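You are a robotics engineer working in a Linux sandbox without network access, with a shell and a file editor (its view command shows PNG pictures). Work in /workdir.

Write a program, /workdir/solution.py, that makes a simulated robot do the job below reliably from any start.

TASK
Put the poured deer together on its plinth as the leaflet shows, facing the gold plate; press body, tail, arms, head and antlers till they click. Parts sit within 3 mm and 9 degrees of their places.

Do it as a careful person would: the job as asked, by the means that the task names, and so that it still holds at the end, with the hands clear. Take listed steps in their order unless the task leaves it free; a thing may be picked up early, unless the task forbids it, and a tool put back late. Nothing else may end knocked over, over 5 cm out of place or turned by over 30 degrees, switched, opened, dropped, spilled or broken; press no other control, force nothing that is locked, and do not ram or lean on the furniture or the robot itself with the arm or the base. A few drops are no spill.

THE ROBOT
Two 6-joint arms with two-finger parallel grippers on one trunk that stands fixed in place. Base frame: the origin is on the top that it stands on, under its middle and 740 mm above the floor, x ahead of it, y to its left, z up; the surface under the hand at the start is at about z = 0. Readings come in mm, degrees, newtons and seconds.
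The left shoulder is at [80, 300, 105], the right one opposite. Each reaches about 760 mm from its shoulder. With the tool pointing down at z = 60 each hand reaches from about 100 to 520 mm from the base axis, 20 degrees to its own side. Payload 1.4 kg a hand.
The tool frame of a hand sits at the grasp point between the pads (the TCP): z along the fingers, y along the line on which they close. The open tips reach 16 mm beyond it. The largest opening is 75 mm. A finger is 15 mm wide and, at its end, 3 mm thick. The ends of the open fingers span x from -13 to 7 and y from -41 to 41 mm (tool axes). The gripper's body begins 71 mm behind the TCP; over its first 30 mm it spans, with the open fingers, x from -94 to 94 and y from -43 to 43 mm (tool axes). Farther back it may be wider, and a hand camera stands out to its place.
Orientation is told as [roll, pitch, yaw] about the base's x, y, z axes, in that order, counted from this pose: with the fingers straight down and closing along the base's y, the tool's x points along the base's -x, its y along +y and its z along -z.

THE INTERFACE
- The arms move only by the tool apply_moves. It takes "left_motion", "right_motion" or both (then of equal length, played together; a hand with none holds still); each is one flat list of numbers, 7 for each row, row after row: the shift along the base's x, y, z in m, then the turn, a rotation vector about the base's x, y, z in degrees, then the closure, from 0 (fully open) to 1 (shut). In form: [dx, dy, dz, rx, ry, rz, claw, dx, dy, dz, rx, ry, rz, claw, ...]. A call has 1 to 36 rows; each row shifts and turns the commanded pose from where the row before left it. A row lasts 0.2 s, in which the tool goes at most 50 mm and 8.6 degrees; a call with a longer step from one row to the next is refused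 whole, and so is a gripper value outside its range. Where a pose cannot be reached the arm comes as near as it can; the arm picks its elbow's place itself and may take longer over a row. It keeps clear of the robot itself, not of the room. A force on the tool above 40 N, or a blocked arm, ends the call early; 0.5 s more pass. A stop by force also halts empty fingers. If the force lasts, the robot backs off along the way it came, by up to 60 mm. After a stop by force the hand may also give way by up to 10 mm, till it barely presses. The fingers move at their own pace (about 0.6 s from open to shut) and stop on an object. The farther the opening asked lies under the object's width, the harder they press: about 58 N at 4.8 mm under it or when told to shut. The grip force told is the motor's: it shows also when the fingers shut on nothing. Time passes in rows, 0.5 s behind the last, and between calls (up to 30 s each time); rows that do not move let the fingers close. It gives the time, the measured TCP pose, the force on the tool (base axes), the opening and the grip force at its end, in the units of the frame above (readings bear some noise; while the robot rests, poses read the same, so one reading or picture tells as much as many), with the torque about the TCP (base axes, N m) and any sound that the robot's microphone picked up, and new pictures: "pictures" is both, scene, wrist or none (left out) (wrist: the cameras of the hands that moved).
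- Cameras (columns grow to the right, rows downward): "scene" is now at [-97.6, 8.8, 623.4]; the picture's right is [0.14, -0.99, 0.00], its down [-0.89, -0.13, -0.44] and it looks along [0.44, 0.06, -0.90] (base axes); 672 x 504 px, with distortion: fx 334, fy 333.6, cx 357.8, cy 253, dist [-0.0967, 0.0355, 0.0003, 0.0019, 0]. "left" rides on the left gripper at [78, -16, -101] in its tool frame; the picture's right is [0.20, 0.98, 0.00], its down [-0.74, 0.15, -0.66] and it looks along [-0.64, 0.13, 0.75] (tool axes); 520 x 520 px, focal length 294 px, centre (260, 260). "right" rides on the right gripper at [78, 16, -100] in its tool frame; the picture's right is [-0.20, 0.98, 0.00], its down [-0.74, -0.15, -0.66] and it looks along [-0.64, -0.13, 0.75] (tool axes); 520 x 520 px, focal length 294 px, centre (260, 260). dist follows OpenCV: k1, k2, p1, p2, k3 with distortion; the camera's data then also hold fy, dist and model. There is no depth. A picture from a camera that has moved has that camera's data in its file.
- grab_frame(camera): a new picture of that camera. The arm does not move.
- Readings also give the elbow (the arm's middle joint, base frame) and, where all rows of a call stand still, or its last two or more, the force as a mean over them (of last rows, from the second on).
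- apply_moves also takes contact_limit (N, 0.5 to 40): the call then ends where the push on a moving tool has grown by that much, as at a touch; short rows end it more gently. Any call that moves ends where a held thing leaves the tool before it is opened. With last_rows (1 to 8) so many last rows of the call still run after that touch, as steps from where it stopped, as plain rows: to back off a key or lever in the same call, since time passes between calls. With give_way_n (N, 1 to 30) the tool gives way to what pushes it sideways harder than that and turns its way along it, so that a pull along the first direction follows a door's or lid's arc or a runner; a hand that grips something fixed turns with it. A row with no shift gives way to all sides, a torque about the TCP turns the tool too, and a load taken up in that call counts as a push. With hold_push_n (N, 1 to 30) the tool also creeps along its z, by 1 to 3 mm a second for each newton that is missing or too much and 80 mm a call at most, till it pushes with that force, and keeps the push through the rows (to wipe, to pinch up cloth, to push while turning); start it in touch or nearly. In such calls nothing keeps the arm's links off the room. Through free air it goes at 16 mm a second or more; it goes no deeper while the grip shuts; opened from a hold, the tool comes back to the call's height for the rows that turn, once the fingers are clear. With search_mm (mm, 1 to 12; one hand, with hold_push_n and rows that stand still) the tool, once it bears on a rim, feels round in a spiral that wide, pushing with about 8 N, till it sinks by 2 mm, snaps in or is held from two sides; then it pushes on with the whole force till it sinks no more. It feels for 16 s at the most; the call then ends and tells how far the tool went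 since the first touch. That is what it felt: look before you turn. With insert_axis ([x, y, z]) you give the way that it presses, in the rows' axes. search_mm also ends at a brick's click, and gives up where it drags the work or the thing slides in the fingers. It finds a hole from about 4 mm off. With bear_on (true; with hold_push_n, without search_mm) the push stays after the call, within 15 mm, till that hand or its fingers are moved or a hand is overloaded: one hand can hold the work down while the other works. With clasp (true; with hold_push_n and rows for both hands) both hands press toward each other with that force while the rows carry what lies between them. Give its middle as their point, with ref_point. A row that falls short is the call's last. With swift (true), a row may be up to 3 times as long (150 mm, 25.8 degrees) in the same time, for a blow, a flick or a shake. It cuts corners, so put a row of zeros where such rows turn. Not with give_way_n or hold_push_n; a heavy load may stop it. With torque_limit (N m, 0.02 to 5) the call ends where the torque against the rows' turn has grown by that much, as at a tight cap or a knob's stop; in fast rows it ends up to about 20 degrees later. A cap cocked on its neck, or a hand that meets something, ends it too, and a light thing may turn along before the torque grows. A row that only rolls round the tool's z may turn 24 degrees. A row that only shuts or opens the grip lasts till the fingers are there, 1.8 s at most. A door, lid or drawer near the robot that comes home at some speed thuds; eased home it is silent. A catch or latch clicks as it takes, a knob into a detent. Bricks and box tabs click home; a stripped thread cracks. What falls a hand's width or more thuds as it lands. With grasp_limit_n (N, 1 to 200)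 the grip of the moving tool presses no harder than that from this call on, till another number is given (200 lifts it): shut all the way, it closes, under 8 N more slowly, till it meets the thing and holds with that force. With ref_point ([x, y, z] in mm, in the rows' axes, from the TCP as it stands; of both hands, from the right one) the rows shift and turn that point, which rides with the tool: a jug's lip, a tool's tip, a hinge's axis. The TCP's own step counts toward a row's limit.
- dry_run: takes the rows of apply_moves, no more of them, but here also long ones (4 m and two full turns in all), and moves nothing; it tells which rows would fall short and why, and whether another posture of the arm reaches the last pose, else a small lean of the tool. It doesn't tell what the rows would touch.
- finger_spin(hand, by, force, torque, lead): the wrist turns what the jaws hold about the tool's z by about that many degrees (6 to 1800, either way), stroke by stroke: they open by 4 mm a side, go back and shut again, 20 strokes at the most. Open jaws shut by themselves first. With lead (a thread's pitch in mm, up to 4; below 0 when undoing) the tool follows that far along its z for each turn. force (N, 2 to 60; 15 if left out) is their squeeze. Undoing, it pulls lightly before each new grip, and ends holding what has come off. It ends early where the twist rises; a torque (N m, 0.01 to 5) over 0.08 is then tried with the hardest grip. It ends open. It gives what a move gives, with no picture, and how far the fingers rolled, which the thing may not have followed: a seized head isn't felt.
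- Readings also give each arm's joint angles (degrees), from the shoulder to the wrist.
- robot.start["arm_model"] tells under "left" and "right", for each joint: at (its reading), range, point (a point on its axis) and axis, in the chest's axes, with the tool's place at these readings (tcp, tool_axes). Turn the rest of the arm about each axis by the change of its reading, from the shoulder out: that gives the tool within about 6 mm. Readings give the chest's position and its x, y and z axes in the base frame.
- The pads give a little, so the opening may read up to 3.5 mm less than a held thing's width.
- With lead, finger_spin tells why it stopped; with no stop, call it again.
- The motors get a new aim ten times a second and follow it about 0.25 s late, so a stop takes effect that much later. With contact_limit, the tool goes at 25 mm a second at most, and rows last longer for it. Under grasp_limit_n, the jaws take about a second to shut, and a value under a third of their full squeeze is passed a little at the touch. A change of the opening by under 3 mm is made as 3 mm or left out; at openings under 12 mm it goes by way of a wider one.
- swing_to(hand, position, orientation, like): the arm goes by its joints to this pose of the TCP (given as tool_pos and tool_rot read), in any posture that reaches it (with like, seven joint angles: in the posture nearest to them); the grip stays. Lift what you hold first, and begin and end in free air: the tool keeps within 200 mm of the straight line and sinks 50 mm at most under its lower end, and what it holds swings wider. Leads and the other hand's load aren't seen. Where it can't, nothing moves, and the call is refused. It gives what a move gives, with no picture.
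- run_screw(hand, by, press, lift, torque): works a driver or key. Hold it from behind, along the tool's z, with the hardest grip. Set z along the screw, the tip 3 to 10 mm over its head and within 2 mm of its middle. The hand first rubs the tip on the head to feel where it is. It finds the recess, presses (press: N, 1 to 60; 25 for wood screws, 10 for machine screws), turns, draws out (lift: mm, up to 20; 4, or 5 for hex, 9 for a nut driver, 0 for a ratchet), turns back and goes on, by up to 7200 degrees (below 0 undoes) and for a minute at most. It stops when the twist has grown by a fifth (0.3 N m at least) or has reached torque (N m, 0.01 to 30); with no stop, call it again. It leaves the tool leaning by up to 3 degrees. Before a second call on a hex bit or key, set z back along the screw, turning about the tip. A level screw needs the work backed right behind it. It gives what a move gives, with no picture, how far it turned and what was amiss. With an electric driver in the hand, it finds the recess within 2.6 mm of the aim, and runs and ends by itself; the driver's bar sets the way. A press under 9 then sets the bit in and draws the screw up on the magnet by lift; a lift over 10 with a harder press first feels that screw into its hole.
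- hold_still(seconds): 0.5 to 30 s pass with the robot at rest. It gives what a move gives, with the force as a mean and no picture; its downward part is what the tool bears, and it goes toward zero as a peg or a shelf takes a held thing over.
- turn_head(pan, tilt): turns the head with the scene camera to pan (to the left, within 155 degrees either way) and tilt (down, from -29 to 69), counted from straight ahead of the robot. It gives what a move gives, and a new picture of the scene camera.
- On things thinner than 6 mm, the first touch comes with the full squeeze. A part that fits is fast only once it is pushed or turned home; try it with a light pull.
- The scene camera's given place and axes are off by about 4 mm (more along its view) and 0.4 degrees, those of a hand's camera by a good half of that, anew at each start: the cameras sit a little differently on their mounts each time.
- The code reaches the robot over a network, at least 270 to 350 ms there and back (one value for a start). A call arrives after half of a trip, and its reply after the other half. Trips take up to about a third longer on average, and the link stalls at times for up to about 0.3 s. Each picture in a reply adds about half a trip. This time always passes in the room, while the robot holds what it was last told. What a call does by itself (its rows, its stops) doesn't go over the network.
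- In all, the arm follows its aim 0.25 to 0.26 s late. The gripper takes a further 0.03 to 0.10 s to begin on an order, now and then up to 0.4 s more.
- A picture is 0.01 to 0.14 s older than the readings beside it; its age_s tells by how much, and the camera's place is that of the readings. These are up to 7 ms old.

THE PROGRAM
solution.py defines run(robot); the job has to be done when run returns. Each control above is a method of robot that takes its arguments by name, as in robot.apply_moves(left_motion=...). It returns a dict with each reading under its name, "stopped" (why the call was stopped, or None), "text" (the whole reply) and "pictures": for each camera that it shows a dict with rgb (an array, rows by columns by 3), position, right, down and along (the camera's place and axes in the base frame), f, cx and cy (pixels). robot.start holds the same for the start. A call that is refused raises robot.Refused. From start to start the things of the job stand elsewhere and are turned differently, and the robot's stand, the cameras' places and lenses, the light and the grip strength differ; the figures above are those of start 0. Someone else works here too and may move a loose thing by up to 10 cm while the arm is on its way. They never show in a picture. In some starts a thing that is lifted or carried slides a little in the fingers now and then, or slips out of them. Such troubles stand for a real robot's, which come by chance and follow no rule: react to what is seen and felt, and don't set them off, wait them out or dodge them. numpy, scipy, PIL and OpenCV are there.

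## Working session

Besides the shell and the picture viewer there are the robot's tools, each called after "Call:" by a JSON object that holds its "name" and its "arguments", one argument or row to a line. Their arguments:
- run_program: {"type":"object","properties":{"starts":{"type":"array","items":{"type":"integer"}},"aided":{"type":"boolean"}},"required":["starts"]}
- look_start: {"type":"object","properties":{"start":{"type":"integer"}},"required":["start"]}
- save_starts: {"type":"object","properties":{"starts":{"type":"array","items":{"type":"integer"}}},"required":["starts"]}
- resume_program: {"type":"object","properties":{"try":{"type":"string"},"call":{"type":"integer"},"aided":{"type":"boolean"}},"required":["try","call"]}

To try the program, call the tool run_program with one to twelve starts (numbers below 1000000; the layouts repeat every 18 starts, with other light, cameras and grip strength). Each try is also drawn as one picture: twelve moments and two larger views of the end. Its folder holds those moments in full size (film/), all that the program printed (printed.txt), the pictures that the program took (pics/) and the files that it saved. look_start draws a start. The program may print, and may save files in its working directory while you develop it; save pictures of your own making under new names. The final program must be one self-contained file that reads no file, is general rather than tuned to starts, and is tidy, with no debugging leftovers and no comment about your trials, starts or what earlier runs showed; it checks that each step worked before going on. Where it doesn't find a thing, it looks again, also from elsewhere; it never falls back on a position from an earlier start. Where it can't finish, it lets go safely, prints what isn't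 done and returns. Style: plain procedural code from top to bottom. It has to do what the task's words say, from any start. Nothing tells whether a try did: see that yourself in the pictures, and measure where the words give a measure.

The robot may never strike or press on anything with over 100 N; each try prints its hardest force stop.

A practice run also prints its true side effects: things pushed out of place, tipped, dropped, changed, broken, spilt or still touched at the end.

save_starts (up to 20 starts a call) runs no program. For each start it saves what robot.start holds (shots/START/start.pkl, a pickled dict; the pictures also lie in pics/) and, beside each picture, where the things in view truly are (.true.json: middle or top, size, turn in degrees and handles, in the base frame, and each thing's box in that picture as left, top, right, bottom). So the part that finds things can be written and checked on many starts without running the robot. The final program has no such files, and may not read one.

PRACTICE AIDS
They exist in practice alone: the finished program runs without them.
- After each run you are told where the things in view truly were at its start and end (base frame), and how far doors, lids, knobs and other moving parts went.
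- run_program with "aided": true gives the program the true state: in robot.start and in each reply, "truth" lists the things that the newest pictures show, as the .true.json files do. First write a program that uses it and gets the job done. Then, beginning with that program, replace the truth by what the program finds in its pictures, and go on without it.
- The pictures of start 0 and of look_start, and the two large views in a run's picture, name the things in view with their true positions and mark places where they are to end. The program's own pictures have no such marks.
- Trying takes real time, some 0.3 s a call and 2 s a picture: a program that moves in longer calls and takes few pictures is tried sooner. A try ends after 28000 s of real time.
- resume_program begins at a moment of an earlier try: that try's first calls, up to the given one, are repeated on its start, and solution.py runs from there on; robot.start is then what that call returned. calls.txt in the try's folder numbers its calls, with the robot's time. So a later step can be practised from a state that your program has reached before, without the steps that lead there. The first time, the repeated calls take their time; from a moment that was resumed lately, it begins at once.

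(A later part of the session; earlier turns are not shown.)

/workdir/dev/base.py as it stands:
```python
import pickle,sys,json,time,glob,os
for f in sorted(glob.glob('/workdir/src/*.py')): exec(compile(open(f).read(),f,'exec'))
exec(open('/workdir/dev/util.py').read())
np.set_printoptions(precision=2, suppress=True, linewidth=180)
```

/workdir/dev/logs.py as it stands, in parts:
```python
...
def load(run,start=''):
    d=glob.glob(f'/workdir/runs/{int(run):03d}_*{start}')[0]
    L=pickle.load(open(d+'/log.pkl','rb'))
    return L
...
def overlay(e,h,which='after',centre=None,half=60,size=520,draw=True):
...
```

View /workdir/view/a.png

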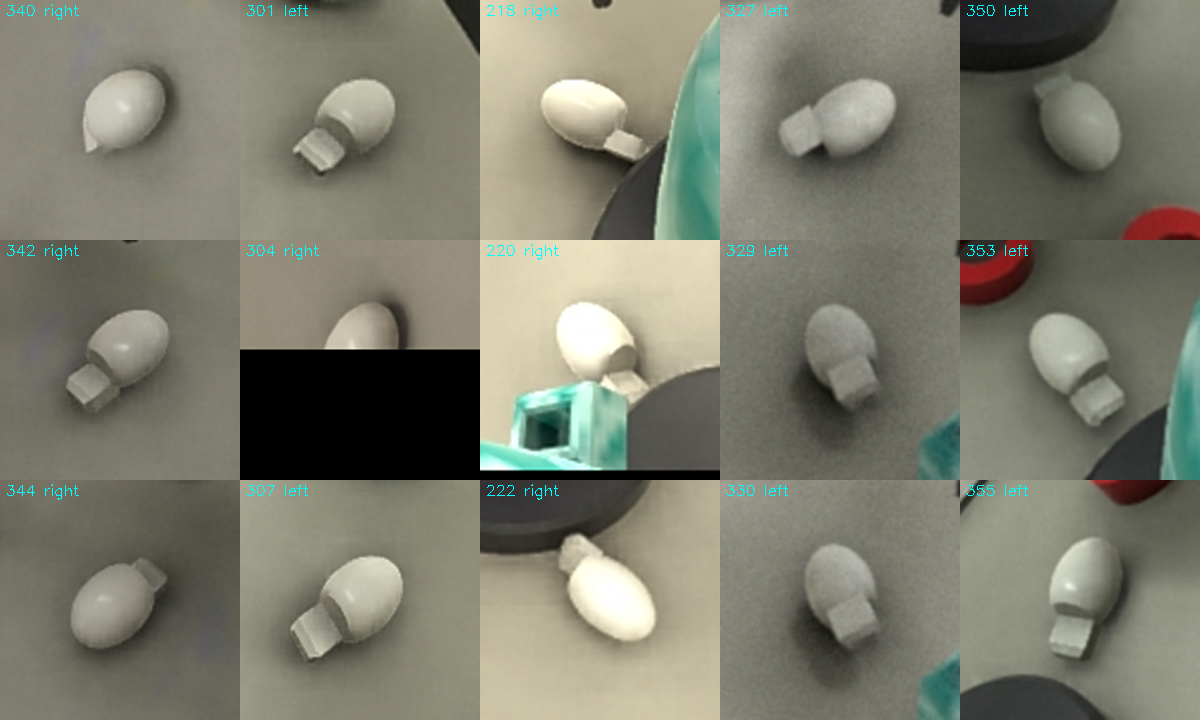

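```bash
cd /workdir && export OMP_NUM_THREADS=1 OPENBLAS_NUM_THREADS=1; grep -n -E "^\[(18[7-9]|19[0-9]|20[0-9]|21[01]|24[1-9]|25[0-9])\]" runs/028_start6/out.txt | cut -c1-150 | head -42; cat > /tmp/a.py <<'E'
exec(open('/workdir/dev/logs.py').read())
L=[e for e in load(28,'start6') if e.get('fallen') and 195<e['call']<=211]
ims=[overlay(e,list(e['pics'])[0],'after',np.array((214,-47,80)),90,300,False) for e in L][:4]
S=pickle.load(open('runs/028_start6/scenes.pkl','rb')); im=cv2.imdecode(S[-1][2]['rgb'],1)[:,:,::-1]
S=pickle.load(open('runs/028_start16/scenes.pkl','rb')); im2=cv2.imdecode(S[-1][2]['rgb'],1)[:,:,::-1]
cv2.imwrite('view/a.png',np.vstack([np.hstack(ims+[np.zeros((300,144,3),np.uint8)]),np.hstack([im,im2])]))
E
python /tmp/a.py
```

```text
103:[187] DROP body from [216.2 -40.9  93.2] up [ 0. -0.  1.]
104:[189] !! body: the body has slipped out of the right hand
105:[195] look r plin:80 right:59 coll:100 sele:49
106:[197] look r plin:90 right:47 sele:93 goan:88 rack:85
107:[199] look r right:71 plin:81 sele:90 file:83
108:[199] seek body
109:[205]   again body [0.65, 0.58, 0.47] up [0.21, 0.02, -0.98] moved [ 0.2  0.9 -0.1  0.6 -1.5 -0.2]
110:[205]   again body [0.35, 0.35, 0.48] up [0.88, -0.08, -0.47] moved [-0.7 -0.3  3.5  1.8 -2.6  5.3]
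111:[205]   again body [0.77, 0.46, 0.35] up [-0.17, 0.05, -0.98] moved [ -7.7   1.2   2.3   2.6 -19.4  -0.4]
112:[205]   again body [0.76, 0.45, 0.35] up [-0.17, 0.04, -0.98] moved [ -7.2   3.6   5.6 -13.8 -11.6 -27.4]
113:[207]   again body [0.65, 0.58, 0.46, 0.59] up [0.21, 0.03, -0.98] moved [ 0.8  1.   0.5 -0.5  0.3  2.4]
114:[207]   again body [0.65, 0.35, 0.35, 0.35] up [-0.07, 0.13, -0.99] moved [-0.8  4.  -2.5 -4.6 -5.3 -4.9]
115:[207]   again body [0.35, 0.35, 0.35, 0.35] up [0.59, 0.43, -0.69] moved [0. 0. 0. 0. 0. 0.]
116:[207]   again body [0.35, 0.35, 0.46, 0.35] up [0.95, -0.11, -0.28] moved [-0.1 -0.9  3.7  3.1  2.9 -1.4]
117:[209]   again body [0.61, 0.51, 0.58, 0.57] up [0.2, 0.03, -0.98] moved [ 0.2  0.8  0.8 -1.8 -1.9 -0.2]
118:[209]   again body [0.62, 0.52, 0.72, 0.58] up [-0.19, -0.02, -0.98] moved [ -4.3   2.    0.8  -3.8 -10.1  -4.5]
119:[209]   again body [0.35, 0.48, 0.35, 0.35] up [0.95, -0.09, -0.31] moved [-1.2 -2.2  3.4  3.8  1.8 -4.1]
120:[209]   again body [0.35, 0.35, 0.35, 0.35] up [-0.23, 0.1, -0.97] moved [0. 0. 0. 0. 0. 0.]
121:[211]   again body [0.64, 0.65, 0.35, 0.35] up [0.23, -0.03, -0.97] moved [ 1.  -1.6  0.5  3.6  2.7  7.3]
122:[211]   again body [0.35, 0.63, 0.52, 0.35] up [-0.18, 0.02, -0.98] moved [ -4.4   0.7   4.2   1.7 -10.5  27.8]
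123:[211]   again body [0.46, 0.68, 0.35, 0.35] up [-0.26, 0.08, -0.96] moved [-1.9 -0.1  1.4 -0.8 -4.   6.2]
124:[211]   again body [0.35, 0.51, 0.35, 0.35] up [-0.81, -0.19, -0.55] moved [1.9 0.4 1.4 1.1 8.  1.7]
125:[211] FALLEN body False [214.2 -46.9  77.2] up [0.23, -0.03, -0.97] tilt 166 low 37.6 None truth [([222.0, -47.0, 97.0], 11, -97.0)] 190s
151:[241]   again body [0.51, 0.48, 0.53, 0.61] up [0.03, 0.12, -0.99] moved [-0.2  1.2 -0.7 -1.9 -0.8  0.5]
152:[241]   again body [0.35, 0.56, 0.47, 0.66] up [-0.1, -0.14, -0.99] moved [-0.3 -0.9 -0.9  1.5 -0.2 -1.1]
153:[241]   again body [0.78, 0.96, 0.96, 0.94] up [-0.05, 0.12, 0.99] moved [ 0.4  0.8 -1.3  1.1 -0.3 -3. ]
154:[241]   again body [0.35, 0.35, 0.52, 0.35] up [-0.17, 0.31, -0.94] moved [-2.3 -3.2  1.3  0.2 -6.6 -4.7]
155:[241] FALLEN body True [197.7 -47.1  91.6] up [-0.05, 0.12, 0.99] tilt 7 low 53.7 None truth [([208.0, -44.0, 94.0], 7, -47.0)] 154s
156:[241] plan body right to plinth 0.2 pad [-0.  0. 58.] tilt 7 0 0s
157:[244] look r right:93 body:96 plin:96
158:[246] look r right:94 body:97 plin:92 sele:92
159:[248] look r right:89 body:96 plin:85 coll:100 sele:82
160:[250] grip body [-0.1 -0.2  0.3  0.2 -0.1  0.2] 18.1 17.1
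161:[252] look r body:98 plin:91 sele:91
162:[252] plan body right to plinth 0.1 pad [-0. -0. 59.] tilt 7 0 0s
163:[253]   ~ stopped in row 6 (right hand): the held thing left the tool; the commanded pose is now the measured one
164:[253] !! body: the body has slipped out of the right hand
165:[259] look r plin:96 coll:99 file:96 sele:88
166:[259] seek body
```

View /workdir/view/a.png

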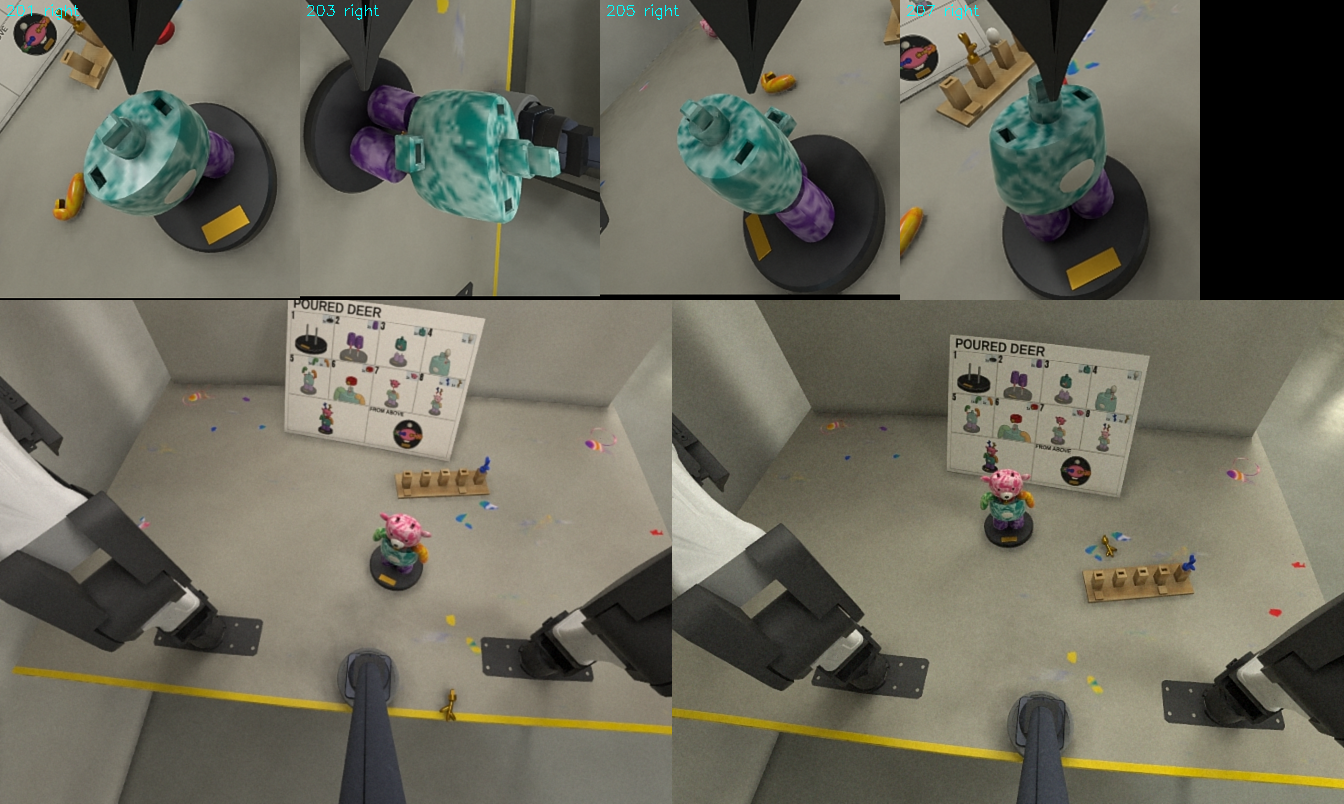

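```bash
cd /workdir && wc -l src/*.py && cat src/10_geometry.py src/15_kinematics.py src/20_shapes.py
```

```text
   119 src/10_geometry.py
   106 src/15_kinematics.py
   165 src/20_shapes.py
   195 src/30_vision.py
   250 src/40_belief.py
   124 src/50_room.py
   216 src/52_finding.py
    73 src/55_grasps.py
   303 src/60_plans.py
   182 src/70_moves.py
   307 src/75_looking.py
   263 src/80_handling.py
   137 src/90_job.py
  2440 total
import re
from copy import deepcopy
from functools import cache, lru_cache
from itertools import product

import cv2
import numpy as np
from scipy.ndimage import map_coordinates
from scipy.sparse.csgraph import dijkstra
from scipy.spatial import ConvexHull
from scipy.spatial.transform import Rotation

# ---------------------------------------------------------------- geometry
# Lengths are in mm and angles in degrees. A pose is a 4 x 4 matrix.

UP = np.array([0.0, 0.0, 1.0])


def unit(v):
    return np.asarray(v, float) / np.linalg.norm(v)


def turn(vector):
    """The rotation matrix of a rotation vector."""
    return cv2.Rodrigues(np.radians(np.asarray(vector, float)))[0]


def turn_vector(R):
    return Rotation.from_matrix(R[:3, :3]).as_rotvec(degrees=True)


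def frame(at=(0, 0, 0), R=np.eye(3)):
    T = np.eye(4)
    T[:3, :3], T[:3, 3] = R, at
    return T


def standing(x, y, z=0.0, yaw=0.0):
    return frame((x, y, z), turn((0, 0, yaw)))


def inverse(T):
    return frame(-T[:3, :3].T @ T[:3, 3], T[:3, :3].T)


def apply(T, points):
    return np.asarray(points, float) @ T[:3, :3].T + T[:3, 3]


def nudged(T, step):
    """T shifted by step[:3] and turned about its own origin by step[3:], in the outer axes."""
    T = T.copy()
    T[..., :3, 3] += step[:3]
    T[..., :3, :3] = turn(step[3:6]) @ T[..., :3, :3]
    return T


def raised(T, height):
    return frame((0, 0, height)) @ T


def backed(T, length):
    return T @ frame((0, 0, -length))


def difference(A, B):
    """The step that nudges B onto A."""
    return np.r_[A[:3, 3] - B[:3, 3], turn_vector(A[:3, :3] @ B[:3, :3].T)]


def heading(v):
    return np.degrees(np.arctan2(v[1], v[0]))


def wrapped(angle):
    return (angle + 180) % 360 - 180


def angle_between(a, b):
    return np.degrees(np.arccos(np.clip(unit(a) @ unit(b), -1, 1)))


# ---------------------------------------------------------------- convex solids


def ring(z, a, b=None, at=(0, 0), n=48):
    t = np.arange(n) * 2 * np.pi / n
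    return np.c_[at[0] + a * np.cos(t), at[1] + (b or a) * np.sin(t), np.full(n, z)]


def loft(*rings, at=(0, 0), n=48):
    """A solid through level ellipses, each given as (z, half width[, half depth])."""
    return np.vstack([ring(*r, at=at, n=n) for r in rings])


def egg(centre, radii, lean=(0, 0, 0), lowest=-88):
    t = np.radians(np.linspace(lowest, 88, 17))
    ball = loft(*zip(np.sin(t), np.cos(t)), n=24)
    return (ball * radii) @ turn(lean).T + centre


def oblong(z, a, b, at=(0, 0)):
    return np.array([(at[0] + i * a, at[1] + j * b, z) for i, j in ((1, 1), (-1, 1), (-1, -1), (1, -1))])


def block(*levels, at=(0, 0)):
    """A solid through level rectangles, each given as (z, half width, half depth)."""
    return np.vstack([oblong(*level, at=at) for level in levels])


def make_shape(solids, marks=()):
    """solids: (colour, corners) of convex pieces; marks: (colour, outline) of spots that face upward."""
    pieces, first = [], 0
    for is_solid, group in ((True, solids), (False, marks)):
        for colour, corners in group:
            planes = np.unique(ConvexHull(corners).equations.round(4), axis=0) if is_solid else None
            pieces.append({"colour": colour, "index": np.arange(first, first + len(corners)), "planes": planes})
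            first += len(corners)
    return {"pieces": pieces, "corners": np.vstack([c for _, c in (*solids, *marks)])}
# ---------------------------------------------------------------- the robot's arms

HANDS = ("left", "right")
SIDE = {"left": 1, "right": -1}
FINGERS_DOWN = np.diag([-1.0, 1.0, -1.0])
SHOULDER_OUT, UPPER_ARM, FOREARM, FOREARM_BEND, WRIST_LINK = 20.1, 264.0, 252.0, 13.73, 73.6
WRIST_IN_TOOL = np.array([-44.0, 0.0, -166.5])
JOINT_LOW = np.array([-100.0, -70, 26, -88, 22, -118])
JOINT_HIGH = np.array([125.0, 100, 163, 88, 158, 118])
JOINT_SPRINGS = np.radians([80, 80, 80, 10, 10, 10])  # N m for each degree that a joint lags behind its command
MOST_LAG = 15.5
PARKED = np.array([-55.0, -25, 100, 60, 90, 0])


def other(hand):
    return "right" if hand == "left" else "left"


def arm_base(hand):
    return np.array([60.0, 300.0 * SIDE[hand], 105.0])


def about(axis, degrees):
    """Rotation matrices about x, y or z (0, 1, 2), for one angle or an array of them."""
    c, s = np.cos(np.radians(degrees)), np.sin(np.radians(degrees))
    R = np.zeros(np.shape(degrees) + (3, 3))
    i, j = (axis + 1) % 3, (axis + 2) % 3
    R[..., axis, axis], R[..., i, i], R[..., j, j], R[..., j, i], R[..., i, j] = 1, c, c, s, -s
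    return R


def tool_axes(azimuth, tilt):
    """Fingers tilted from straight down toward the azimuth, with the camera on the side away from it."""
    return about(2, azimuth) @ about(1, -tilt) @ FINGERS_DOWN


def arm_points(hand, q):
    """Shoulder, elbow, end of the forearm and wrist, and the tool's pose, at the joint angles q[..., 6]."""
    q1, q2, q3, q4, q5, q6 = np.moveaxis(q, -1, 0)
    plane = about(2, -SIDE[hand] * q1)
    link = plane @ about(1, q2 + q3 + q4 - 180)
    shoulder = arm_base(hand) + SHOULDER_OUT * plane[..., 0]
    elbow = shoulder + UPPER_ARM * (plane @ about(1, q2))[..., 2]
    forearm_end = elbow + FOREARM * (plane @ about(1, q2 + q3 - FOREARM_BEND))[..., 2]
    wrist = forearm_end - WRIST_LINK * link[..., 2]
    T = np.zeros(np.shape(q1) + (4, 4))
    T[..., :3, :3] = link @ about(0, SIDE[hand] * (q5 - 90)) @ about(2, SIDE[hand] * q6) @ FINGERS_DOWN
    T[..., :3, 3] = wrist - T[..., :3, :3] @ WRIST_IN_TOOL
    T[..., 3, 3] = 1
    return np.stack([shoulder, elbow, forearm_end, wrist], -2), T


def tool_at(hand, q):
    return arm_points(hand, q)[1]


def joints_for(hand, T):
    """The joint angles for the tool poses T[..., 4, 4]; poses out of reach get an elbow angle out of range."""
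    wrist = T[..., :3, 3] + T[..., :3, :3] @ WRIST_IN_TOOL - arm_base(hand)
    swing = np.degrees(np.arctan2(wrist[..., 1], wrist[..., 0]))
    M = about(2, -swing) @ T[..., :3, :3] @ FINGERS_DOWN
    pitch = np.arctan2(M[..., 0, 2], M[..., 2, 2])
    sideways = -np.degrees(np.arcsin(np.clip(M[..., 1, 2], -1, 1)))
    roll = np.degrees(np.arctan2(M[..., 1, 0], M[..., 1, 1]))
    out = np.hypot(wrist[..., 0], wrist[..., 1]) - SHOULDER_OUT + WRIST_LINK * np.sin(pitch)
    high = wrist[..., 2] + WRIST_LINK * np.cos(pitch)
    cosine = (out ** 2 + high ** 2 - UPPER_ARM ** 2 - FOREARM ** 2) / (2 * UPPER_ARM * FOREARM)
    bend = np.arccos(np.clip(cosine, -1, 1))
    q2 = np.degrees(np.arctan2(out, high) - np.arctan2(FOREARM * np.sin(bend), UPPER_ARM + FOREARM * np.cos(bend)))
    q3 = np.degrees(bend) + FOREARM_BEND - 100 * np.maximum(cosine - 1, 0)
    side = SIDE[hand]
    return np.stack([-side * swing, q2, q3, np.degrees(pitch) + 180 - q2 - q3, 90 + side * sideways, side * roll], -1)


def joint_room(q):
    """How far the joints are from their stops, from a straight elbow, and from folding the hand onto the upper arm."""
    points, T = arm_points("left", q)
    upper, camera = points[..., 1, :] - points[..., 0, :], T[..., :3, :] @ (83, -17, -109, 1) - points[..., 0, :]
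    along = np.clip((camera * upper).sum(-1, keepdims=True) / UPPER_ARM ** 2, 0, 1)
    fold = q[..., 2] + q[..., 3] + 0.7 * np.maximum(q[..., 2] - 145, 0) + 0.25 * np.maximum(np.abs(q[..., 4] - 90) - 35, 0)
    folded = np.minimum(204 - fold, (np.linalg.norm(camera - along * upper, axis=-1) - 63) / 2)
    return np.minimum(np.minimum(q - JOINT_LOW, JOINT_HIGH - q).min(-1), folded)


def gravity_load(hand, q):
    """Roughly the torques (N m) that the arm's own weight puts on joints 2 to 5."""
    (shoulder, elbow, forearm_end, wrist), T = arm_points(hand, q)
    masses = ((1.4, (shoulder + elbow) / 2), (1.0, (elbow + forearm_end) / 2), (0.8, wrist), (0.7, wrist + 90 * T[:3, 2]))
    across = about(2, -SIDE[hand] * q[0])[:, 1]
    axes = (across, across, across, SIDE[hand] * np.cross(across, unit(forearm_end - wrist)))
    return np.array([sum(0.0098 * m * np.cross(UP, at - joint) @ axes[i] for m, at in masses[i:])
                     for i, joint in enumerate((shoulder, elbow, forearm_end, wrist))])


def push_torques(hand, q, point):
    """The joints' torques (N m) for each newton with which the tool presses straight down at a point of its frame."""
    rows = np.stack([tool_at(hand, q + step)[..., 2, :] for step in np.vstack([np.zeros(6), 0.01 * np.eye(6)])])
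    heights = (rows[..., :3] * point).sum(-1) + rows[..., 3]
    return np.moveaxis(heights[0] - heights[1:], 0, -1) / np.radians(0.01) / 1000


def hardest_push(hand, q, point):
    """The force (N) at which a joint lags too far behind its command, or that command meets its stop."""
    lag = push_torques(hand, q, point) / JOINT_SPRINGS
    allowed = np.minimum(np.where(lag > 0, JOINT_HIGH - q, q - JOINT_LOW), MOST_LAG)
    return (allowed / (np.abs(lag) + 1e-6)).min(-1)
# ---------------------------------------------------------------- the deer kit
# In each part's frame z is up, the deer's front is toward -y, and the face it sits on is at z = 0.

PEG = block((0, 2.5, 5), (-7, 2.5, 5), (-9, 1.5, 4))
BOTH = (-1, 1)
POSTS, POST_HEIGHT = (-84, -42, 0, 42, 84), 44


def plinth_shape():
    pins = [("steel", loft((13.6, 3), (63, 3), (64.8, 1.4), at=(17 * s, 0), n=16)) for s in BOTH]
    return make_shape([("black", loft((0, 53), (11.5, 53), (13.6, 50.9), n=96)), *pins],
                      [("brass", oblong(14.1, 16, 5.4, (0, -40.6)))])


def leg_shape():
    return make_shape([("purple", loft((0, 13.9), (2.1, 15.5), (21.2, 14.8), (36, 13.05)))], [("hole", ring(36, 3.3, n=16))])


def body_shape():
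    trunk = loft((0, 30.8, 21.6), (7.1, 35.25, 24.7), (16.2, 36, 25.3), (33.4, 34.7, 24.3), (49, 32, 22.3))
    key = block((60.5, 6.1, 3.85), (71, 6.1, 3.85), (73, 4.4, 2.15))
    return make_shape(
        [("teal", trunk), ("teal", loft((49, 9.1), (60.5, 9.1), n=24)), ("teal", key),
         ("teal", block((4.7, 8.9, 6), (15.85, 8.9, 6), at=(0, 30))), (None, egg((0, -24.6, 22), (10.5, 1.4, 8)))],
        [("hole", oblong(49, 2.65, 5.2, (24 * s, 0))) for s in BOTH] + [("hole", oblong(15.85, 5.1, 2.7, (0, 30)))])


def head_shape():
    skull = loft((0, 18.2, 11.2), (4.8, 26.2, 18.4), (13.1, 31.3, 21.9), (27.35, 31.95, 22.3), (40.6, 28.2, 19.7), (46, 23.1, 16))
    ears = [("pink", egg((36.8 * s, 2, 34.5), (10.9, 4.5, 5.5), (0, -27 * s, 0))) for s in BOTH]
    eyes = [("hole", egg((13.2 * s, -20, 29.7), (2.3, 1.3, 3.1))) for s in BOTH]
    face = [("white", egg((0, -20.75, 15.7), (12, 9.3, 8.7))), ("hole", egg((0, -29.5, 18.9), (3.8, 1.7, 2.9)))]
    return make_shape([("pink", skull), *ears, *eyes, *face], [("hole", oblong(46, 2.65, 5.15, (13 * s, 0))) for s in BOTH])


def collar_shape():
    return make_shape([("red", loft((0, 15.8), (12, 15.8))), ("brass", egg((0, -19.6, 6.2), (5.2,) * 3))])


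def tail_shape():
    return make_shape([("white", egg((0, 3.8, 10.5), (9.1, 8.1, 11.5))), ("white", PEG @ turn((0, 0, 90)).T)])


def arm_shape(colour):
    shoulder = egg((6.3, 0, 0), (13.1, 9.85, 11), lowest=0)
    limb = egg((20.6, 0, -12.5), (8.8, 9.4, 22.3), (0, -14.8, 0))
    return make_shape([(colour, solid) for solid in (shoulder, limb, PEG)])


def antler_shape(colour):
    tines = [egg((x, 0, z), (4.1, 4.1, length), (0, lean, 0))
             for x, z, length, lean in ((5.2, 25.3, 19.4, 14.1), (12.7, 23.3, 10.7, 61.4), (1.1, 33.9, 8.3, -34.5))]
    return make_shape([(colour, solid) for solid in (loft((0, 7), (8, 7), (11, 4.35), n=24), *tines, PEG)])


def rack_shape():
    posts = [("wood", block((6, 9, 9), (POST_HEIGHT, 9, 9), at=(x, 0))) for x in POSTS]
    return make_shape([("wood", block((0, 105, 35), (6, 105, 35))), *posts],
                      [("hole", oblong(POST_HEIGHT, 5.2, 2.7, (x, 0))) for x in POSTS])


def leaflet_shape():
    board = np.array([(210 * s, y, z) for s in BOTH for y, z in ((-96, 0), (55, 265), (62, 260), (-86, 0))], float)
    return make_shape([(None, board)])


SHAPES = {
    "plinth": plinth_shape(), "rack": rack_shape(), "leaflet": leaflet_shape(),
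    "first leg": leg_shape(), "second leg": leg_shape(), "body": body_shape(), "tail": tail_shape(),
    "orange arm": arm_shape("orange"), "green arm": arm_shape("green"), "collar": collar_shape(), "head": head_shape(),
    "gold antler": antler_shape("gold"), "blue antler": antler_shape("blue"),
}

# The leaflet's steps in their order: each part, what takes it, and its place on that.
PLACES = {
    "first leg": ("plinth", standing(-17, 0, 13.6)),
    "second leg": ("plinth", standing(17, 0, 13.6)),
    "body": ("plinth", standing(0, 0, 50.7)),
    "tail": ("body", standing(0, 30, 15.85)),
    "orange arm": ("body", standing(24, 0, 49)),
    "green arm": ("body", standing(-24, 0, 49, 180)),
    "collar": ("body", standing(0, 0, 49)),
    "head": ("body", standing(0, 0, 61)),
    "gold antler": ("head", standing(13, 0, 46)),
    "blue antler": ("head", standing(-13, 0, 46, 180)),
}

# How far above its place each kind of part first meets what takes it, and where the catch stops those that click.
MOUTH = {"leg": 51.2, "body": 14.1, "tail": 9, "arm": 9, "collar": 24, "head": 12, "antler": 9}
CATCH = {"body": 2.5, "tail": 2.5, "arm": 2.5, "head": 7.5, "antler": 2.5}
PEGGED = ("tail", "arm", "antler")

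# The ways in which each kind of thing can rest on the table, told by its direction that then points up.
RESTS = {
    "leg": [UP, (1, 0, 0.05), -UP],
    "body": [UP, (0, 1, 0), (0, -1, 0.35), (1, 0, 0), (-1, 0, 0)],
    "tail": [(0, 1, 0.1), (0, -1, 0.4), (1, 0, 0.3), (-1, 0, 0.3)],
    "arm": [(-0.13, 1, -0.08), (-0.13, -1, -0.08)],
    "collar": [UP],
    "head": [UP, (0, -1, 0), -UP, (0, 1, -0.5), (0, 1, 0.7)],
    "antler": [(0, 1, 0.1), (0, -1, 0.1)],
}


def kind_of(name):
    return name.split()[-1]


def colour_of(name):
    return SHAPES[name]["pieces"][0]["colour"]


def middle_of(name, pose):
    corners = apply(pose, SHAPES[name]["corners"])
    return (corners.min(0) + corners.max(0)) / 2


def rest_pose(name, up):
    """A thing resting on the table over the origin, with its direction up pointing upward."""
    T = frame(R=Rotation.align_vectors([UP], [unit(up)])[0].as_matrix())
    return frame((*-middle_of(name, T)[:2], -apply(T, SHAPES[name]["corners"])[:, 2].min())) @ T


def post_poses(name):
    """The poses in which a part with a peg can stand in the rack."""
    return [standing(x, 0, POST_HEIGHT, yaw) for x in POSTS for yaw in ((0, 180) if name == "tail" else (90, -90))]


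# ---------------------------------------------------------------- the gripper

# Cuts across a finger, in the tool's frame: z, front x, back x, and inner and outer y counted from the pad.
FINGER_CUTS = np.array([
    (16.2, 2.0, -2.0, 0, 1.7), (15.2, 4.65, -4.4, 0, 2.75), (6.7, 5.2, -12.65, 0, 4.3), (-9.3, 4.95, -26.9, 0.55, 7.05),
    (-24.3, 5.8, -40.6, 1.65, 12.2), (-37.3, 5.45, -53.1, 2.45, 18.1), (-49.3, 7.4, -82.6, 3.15, 22), (-64, 8, -94, 3.15, 25)])


def finger_shape(side):
    cuts = [[(x, side * y, z) for x in (front, back) for y in (inner, outer)] for z, front, back, inner, outer in FINGER_CUTS]
    return make_shape([("black", np.array(a + b)) for a, b in zip(cuts, cuts[1:])])


def finger_balls():
    balls = []
    for z in (14.8, 11, 6.5, 1.5, -4, -10, -17, -25, -34, -45, -56):
        front, back, inner, outer = (np.interp(-z, -FINGER_CUTS[:, 0], column) for column in FINGER_CUTS.T[1:])
        radius = (outer - inner) / 2
        for x in np.linspace(front - radius, back + radius, min(6, int((front - back) / 4.5) + 1)):
            balls.append((x, inner + radius, z, radius))
    return np.array(balls)


FINGERS = {side: finger_shape(side) for side in BOTH}
PALM = make_shape([(None, block((-54, 52, 46), (-100, 52, 46), at=(-44, 0)))])
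FINGER_BALLS = finger_balls()
ON_FINGERS = 2 * len(FINGER_BALLS)
WRIST = make_shape([(None, block((-58, 54, 48), (-86, 54, 48), at=(-44, 0))), (None, loft((-86, 48), (-215, 48), at=(-44, 0), n=12)),
                    (None, block((-88, 55, 36), (-135, 55, 36), at=(50, 0)))])


def hand_balls(hand, width):
    """Balls (x, y, z, radius) that fill the gripper and its camera, in the tool's frame."""
    fingers = [(FINGER_BALLS + (0, width / 2, 0, 0)) * (1, side, 1, 1) for side in BOTH]
    palm = [(x, y, -70, 16) for x in (-82, -56, -30, -5) for y in (-33, -11, 11, 33)]
    camera = [(x, -SIDE[hand] * (x + 44) / 7.6, x / 5 - 126, radius) for x, radius in ((12, 9), (32, 9), (52, 9), (83, 18))]
    return np.vstack([*fingers, palm, camera, [(-44, 0, z, 42) for z in (-105, -135, -166)]])
```

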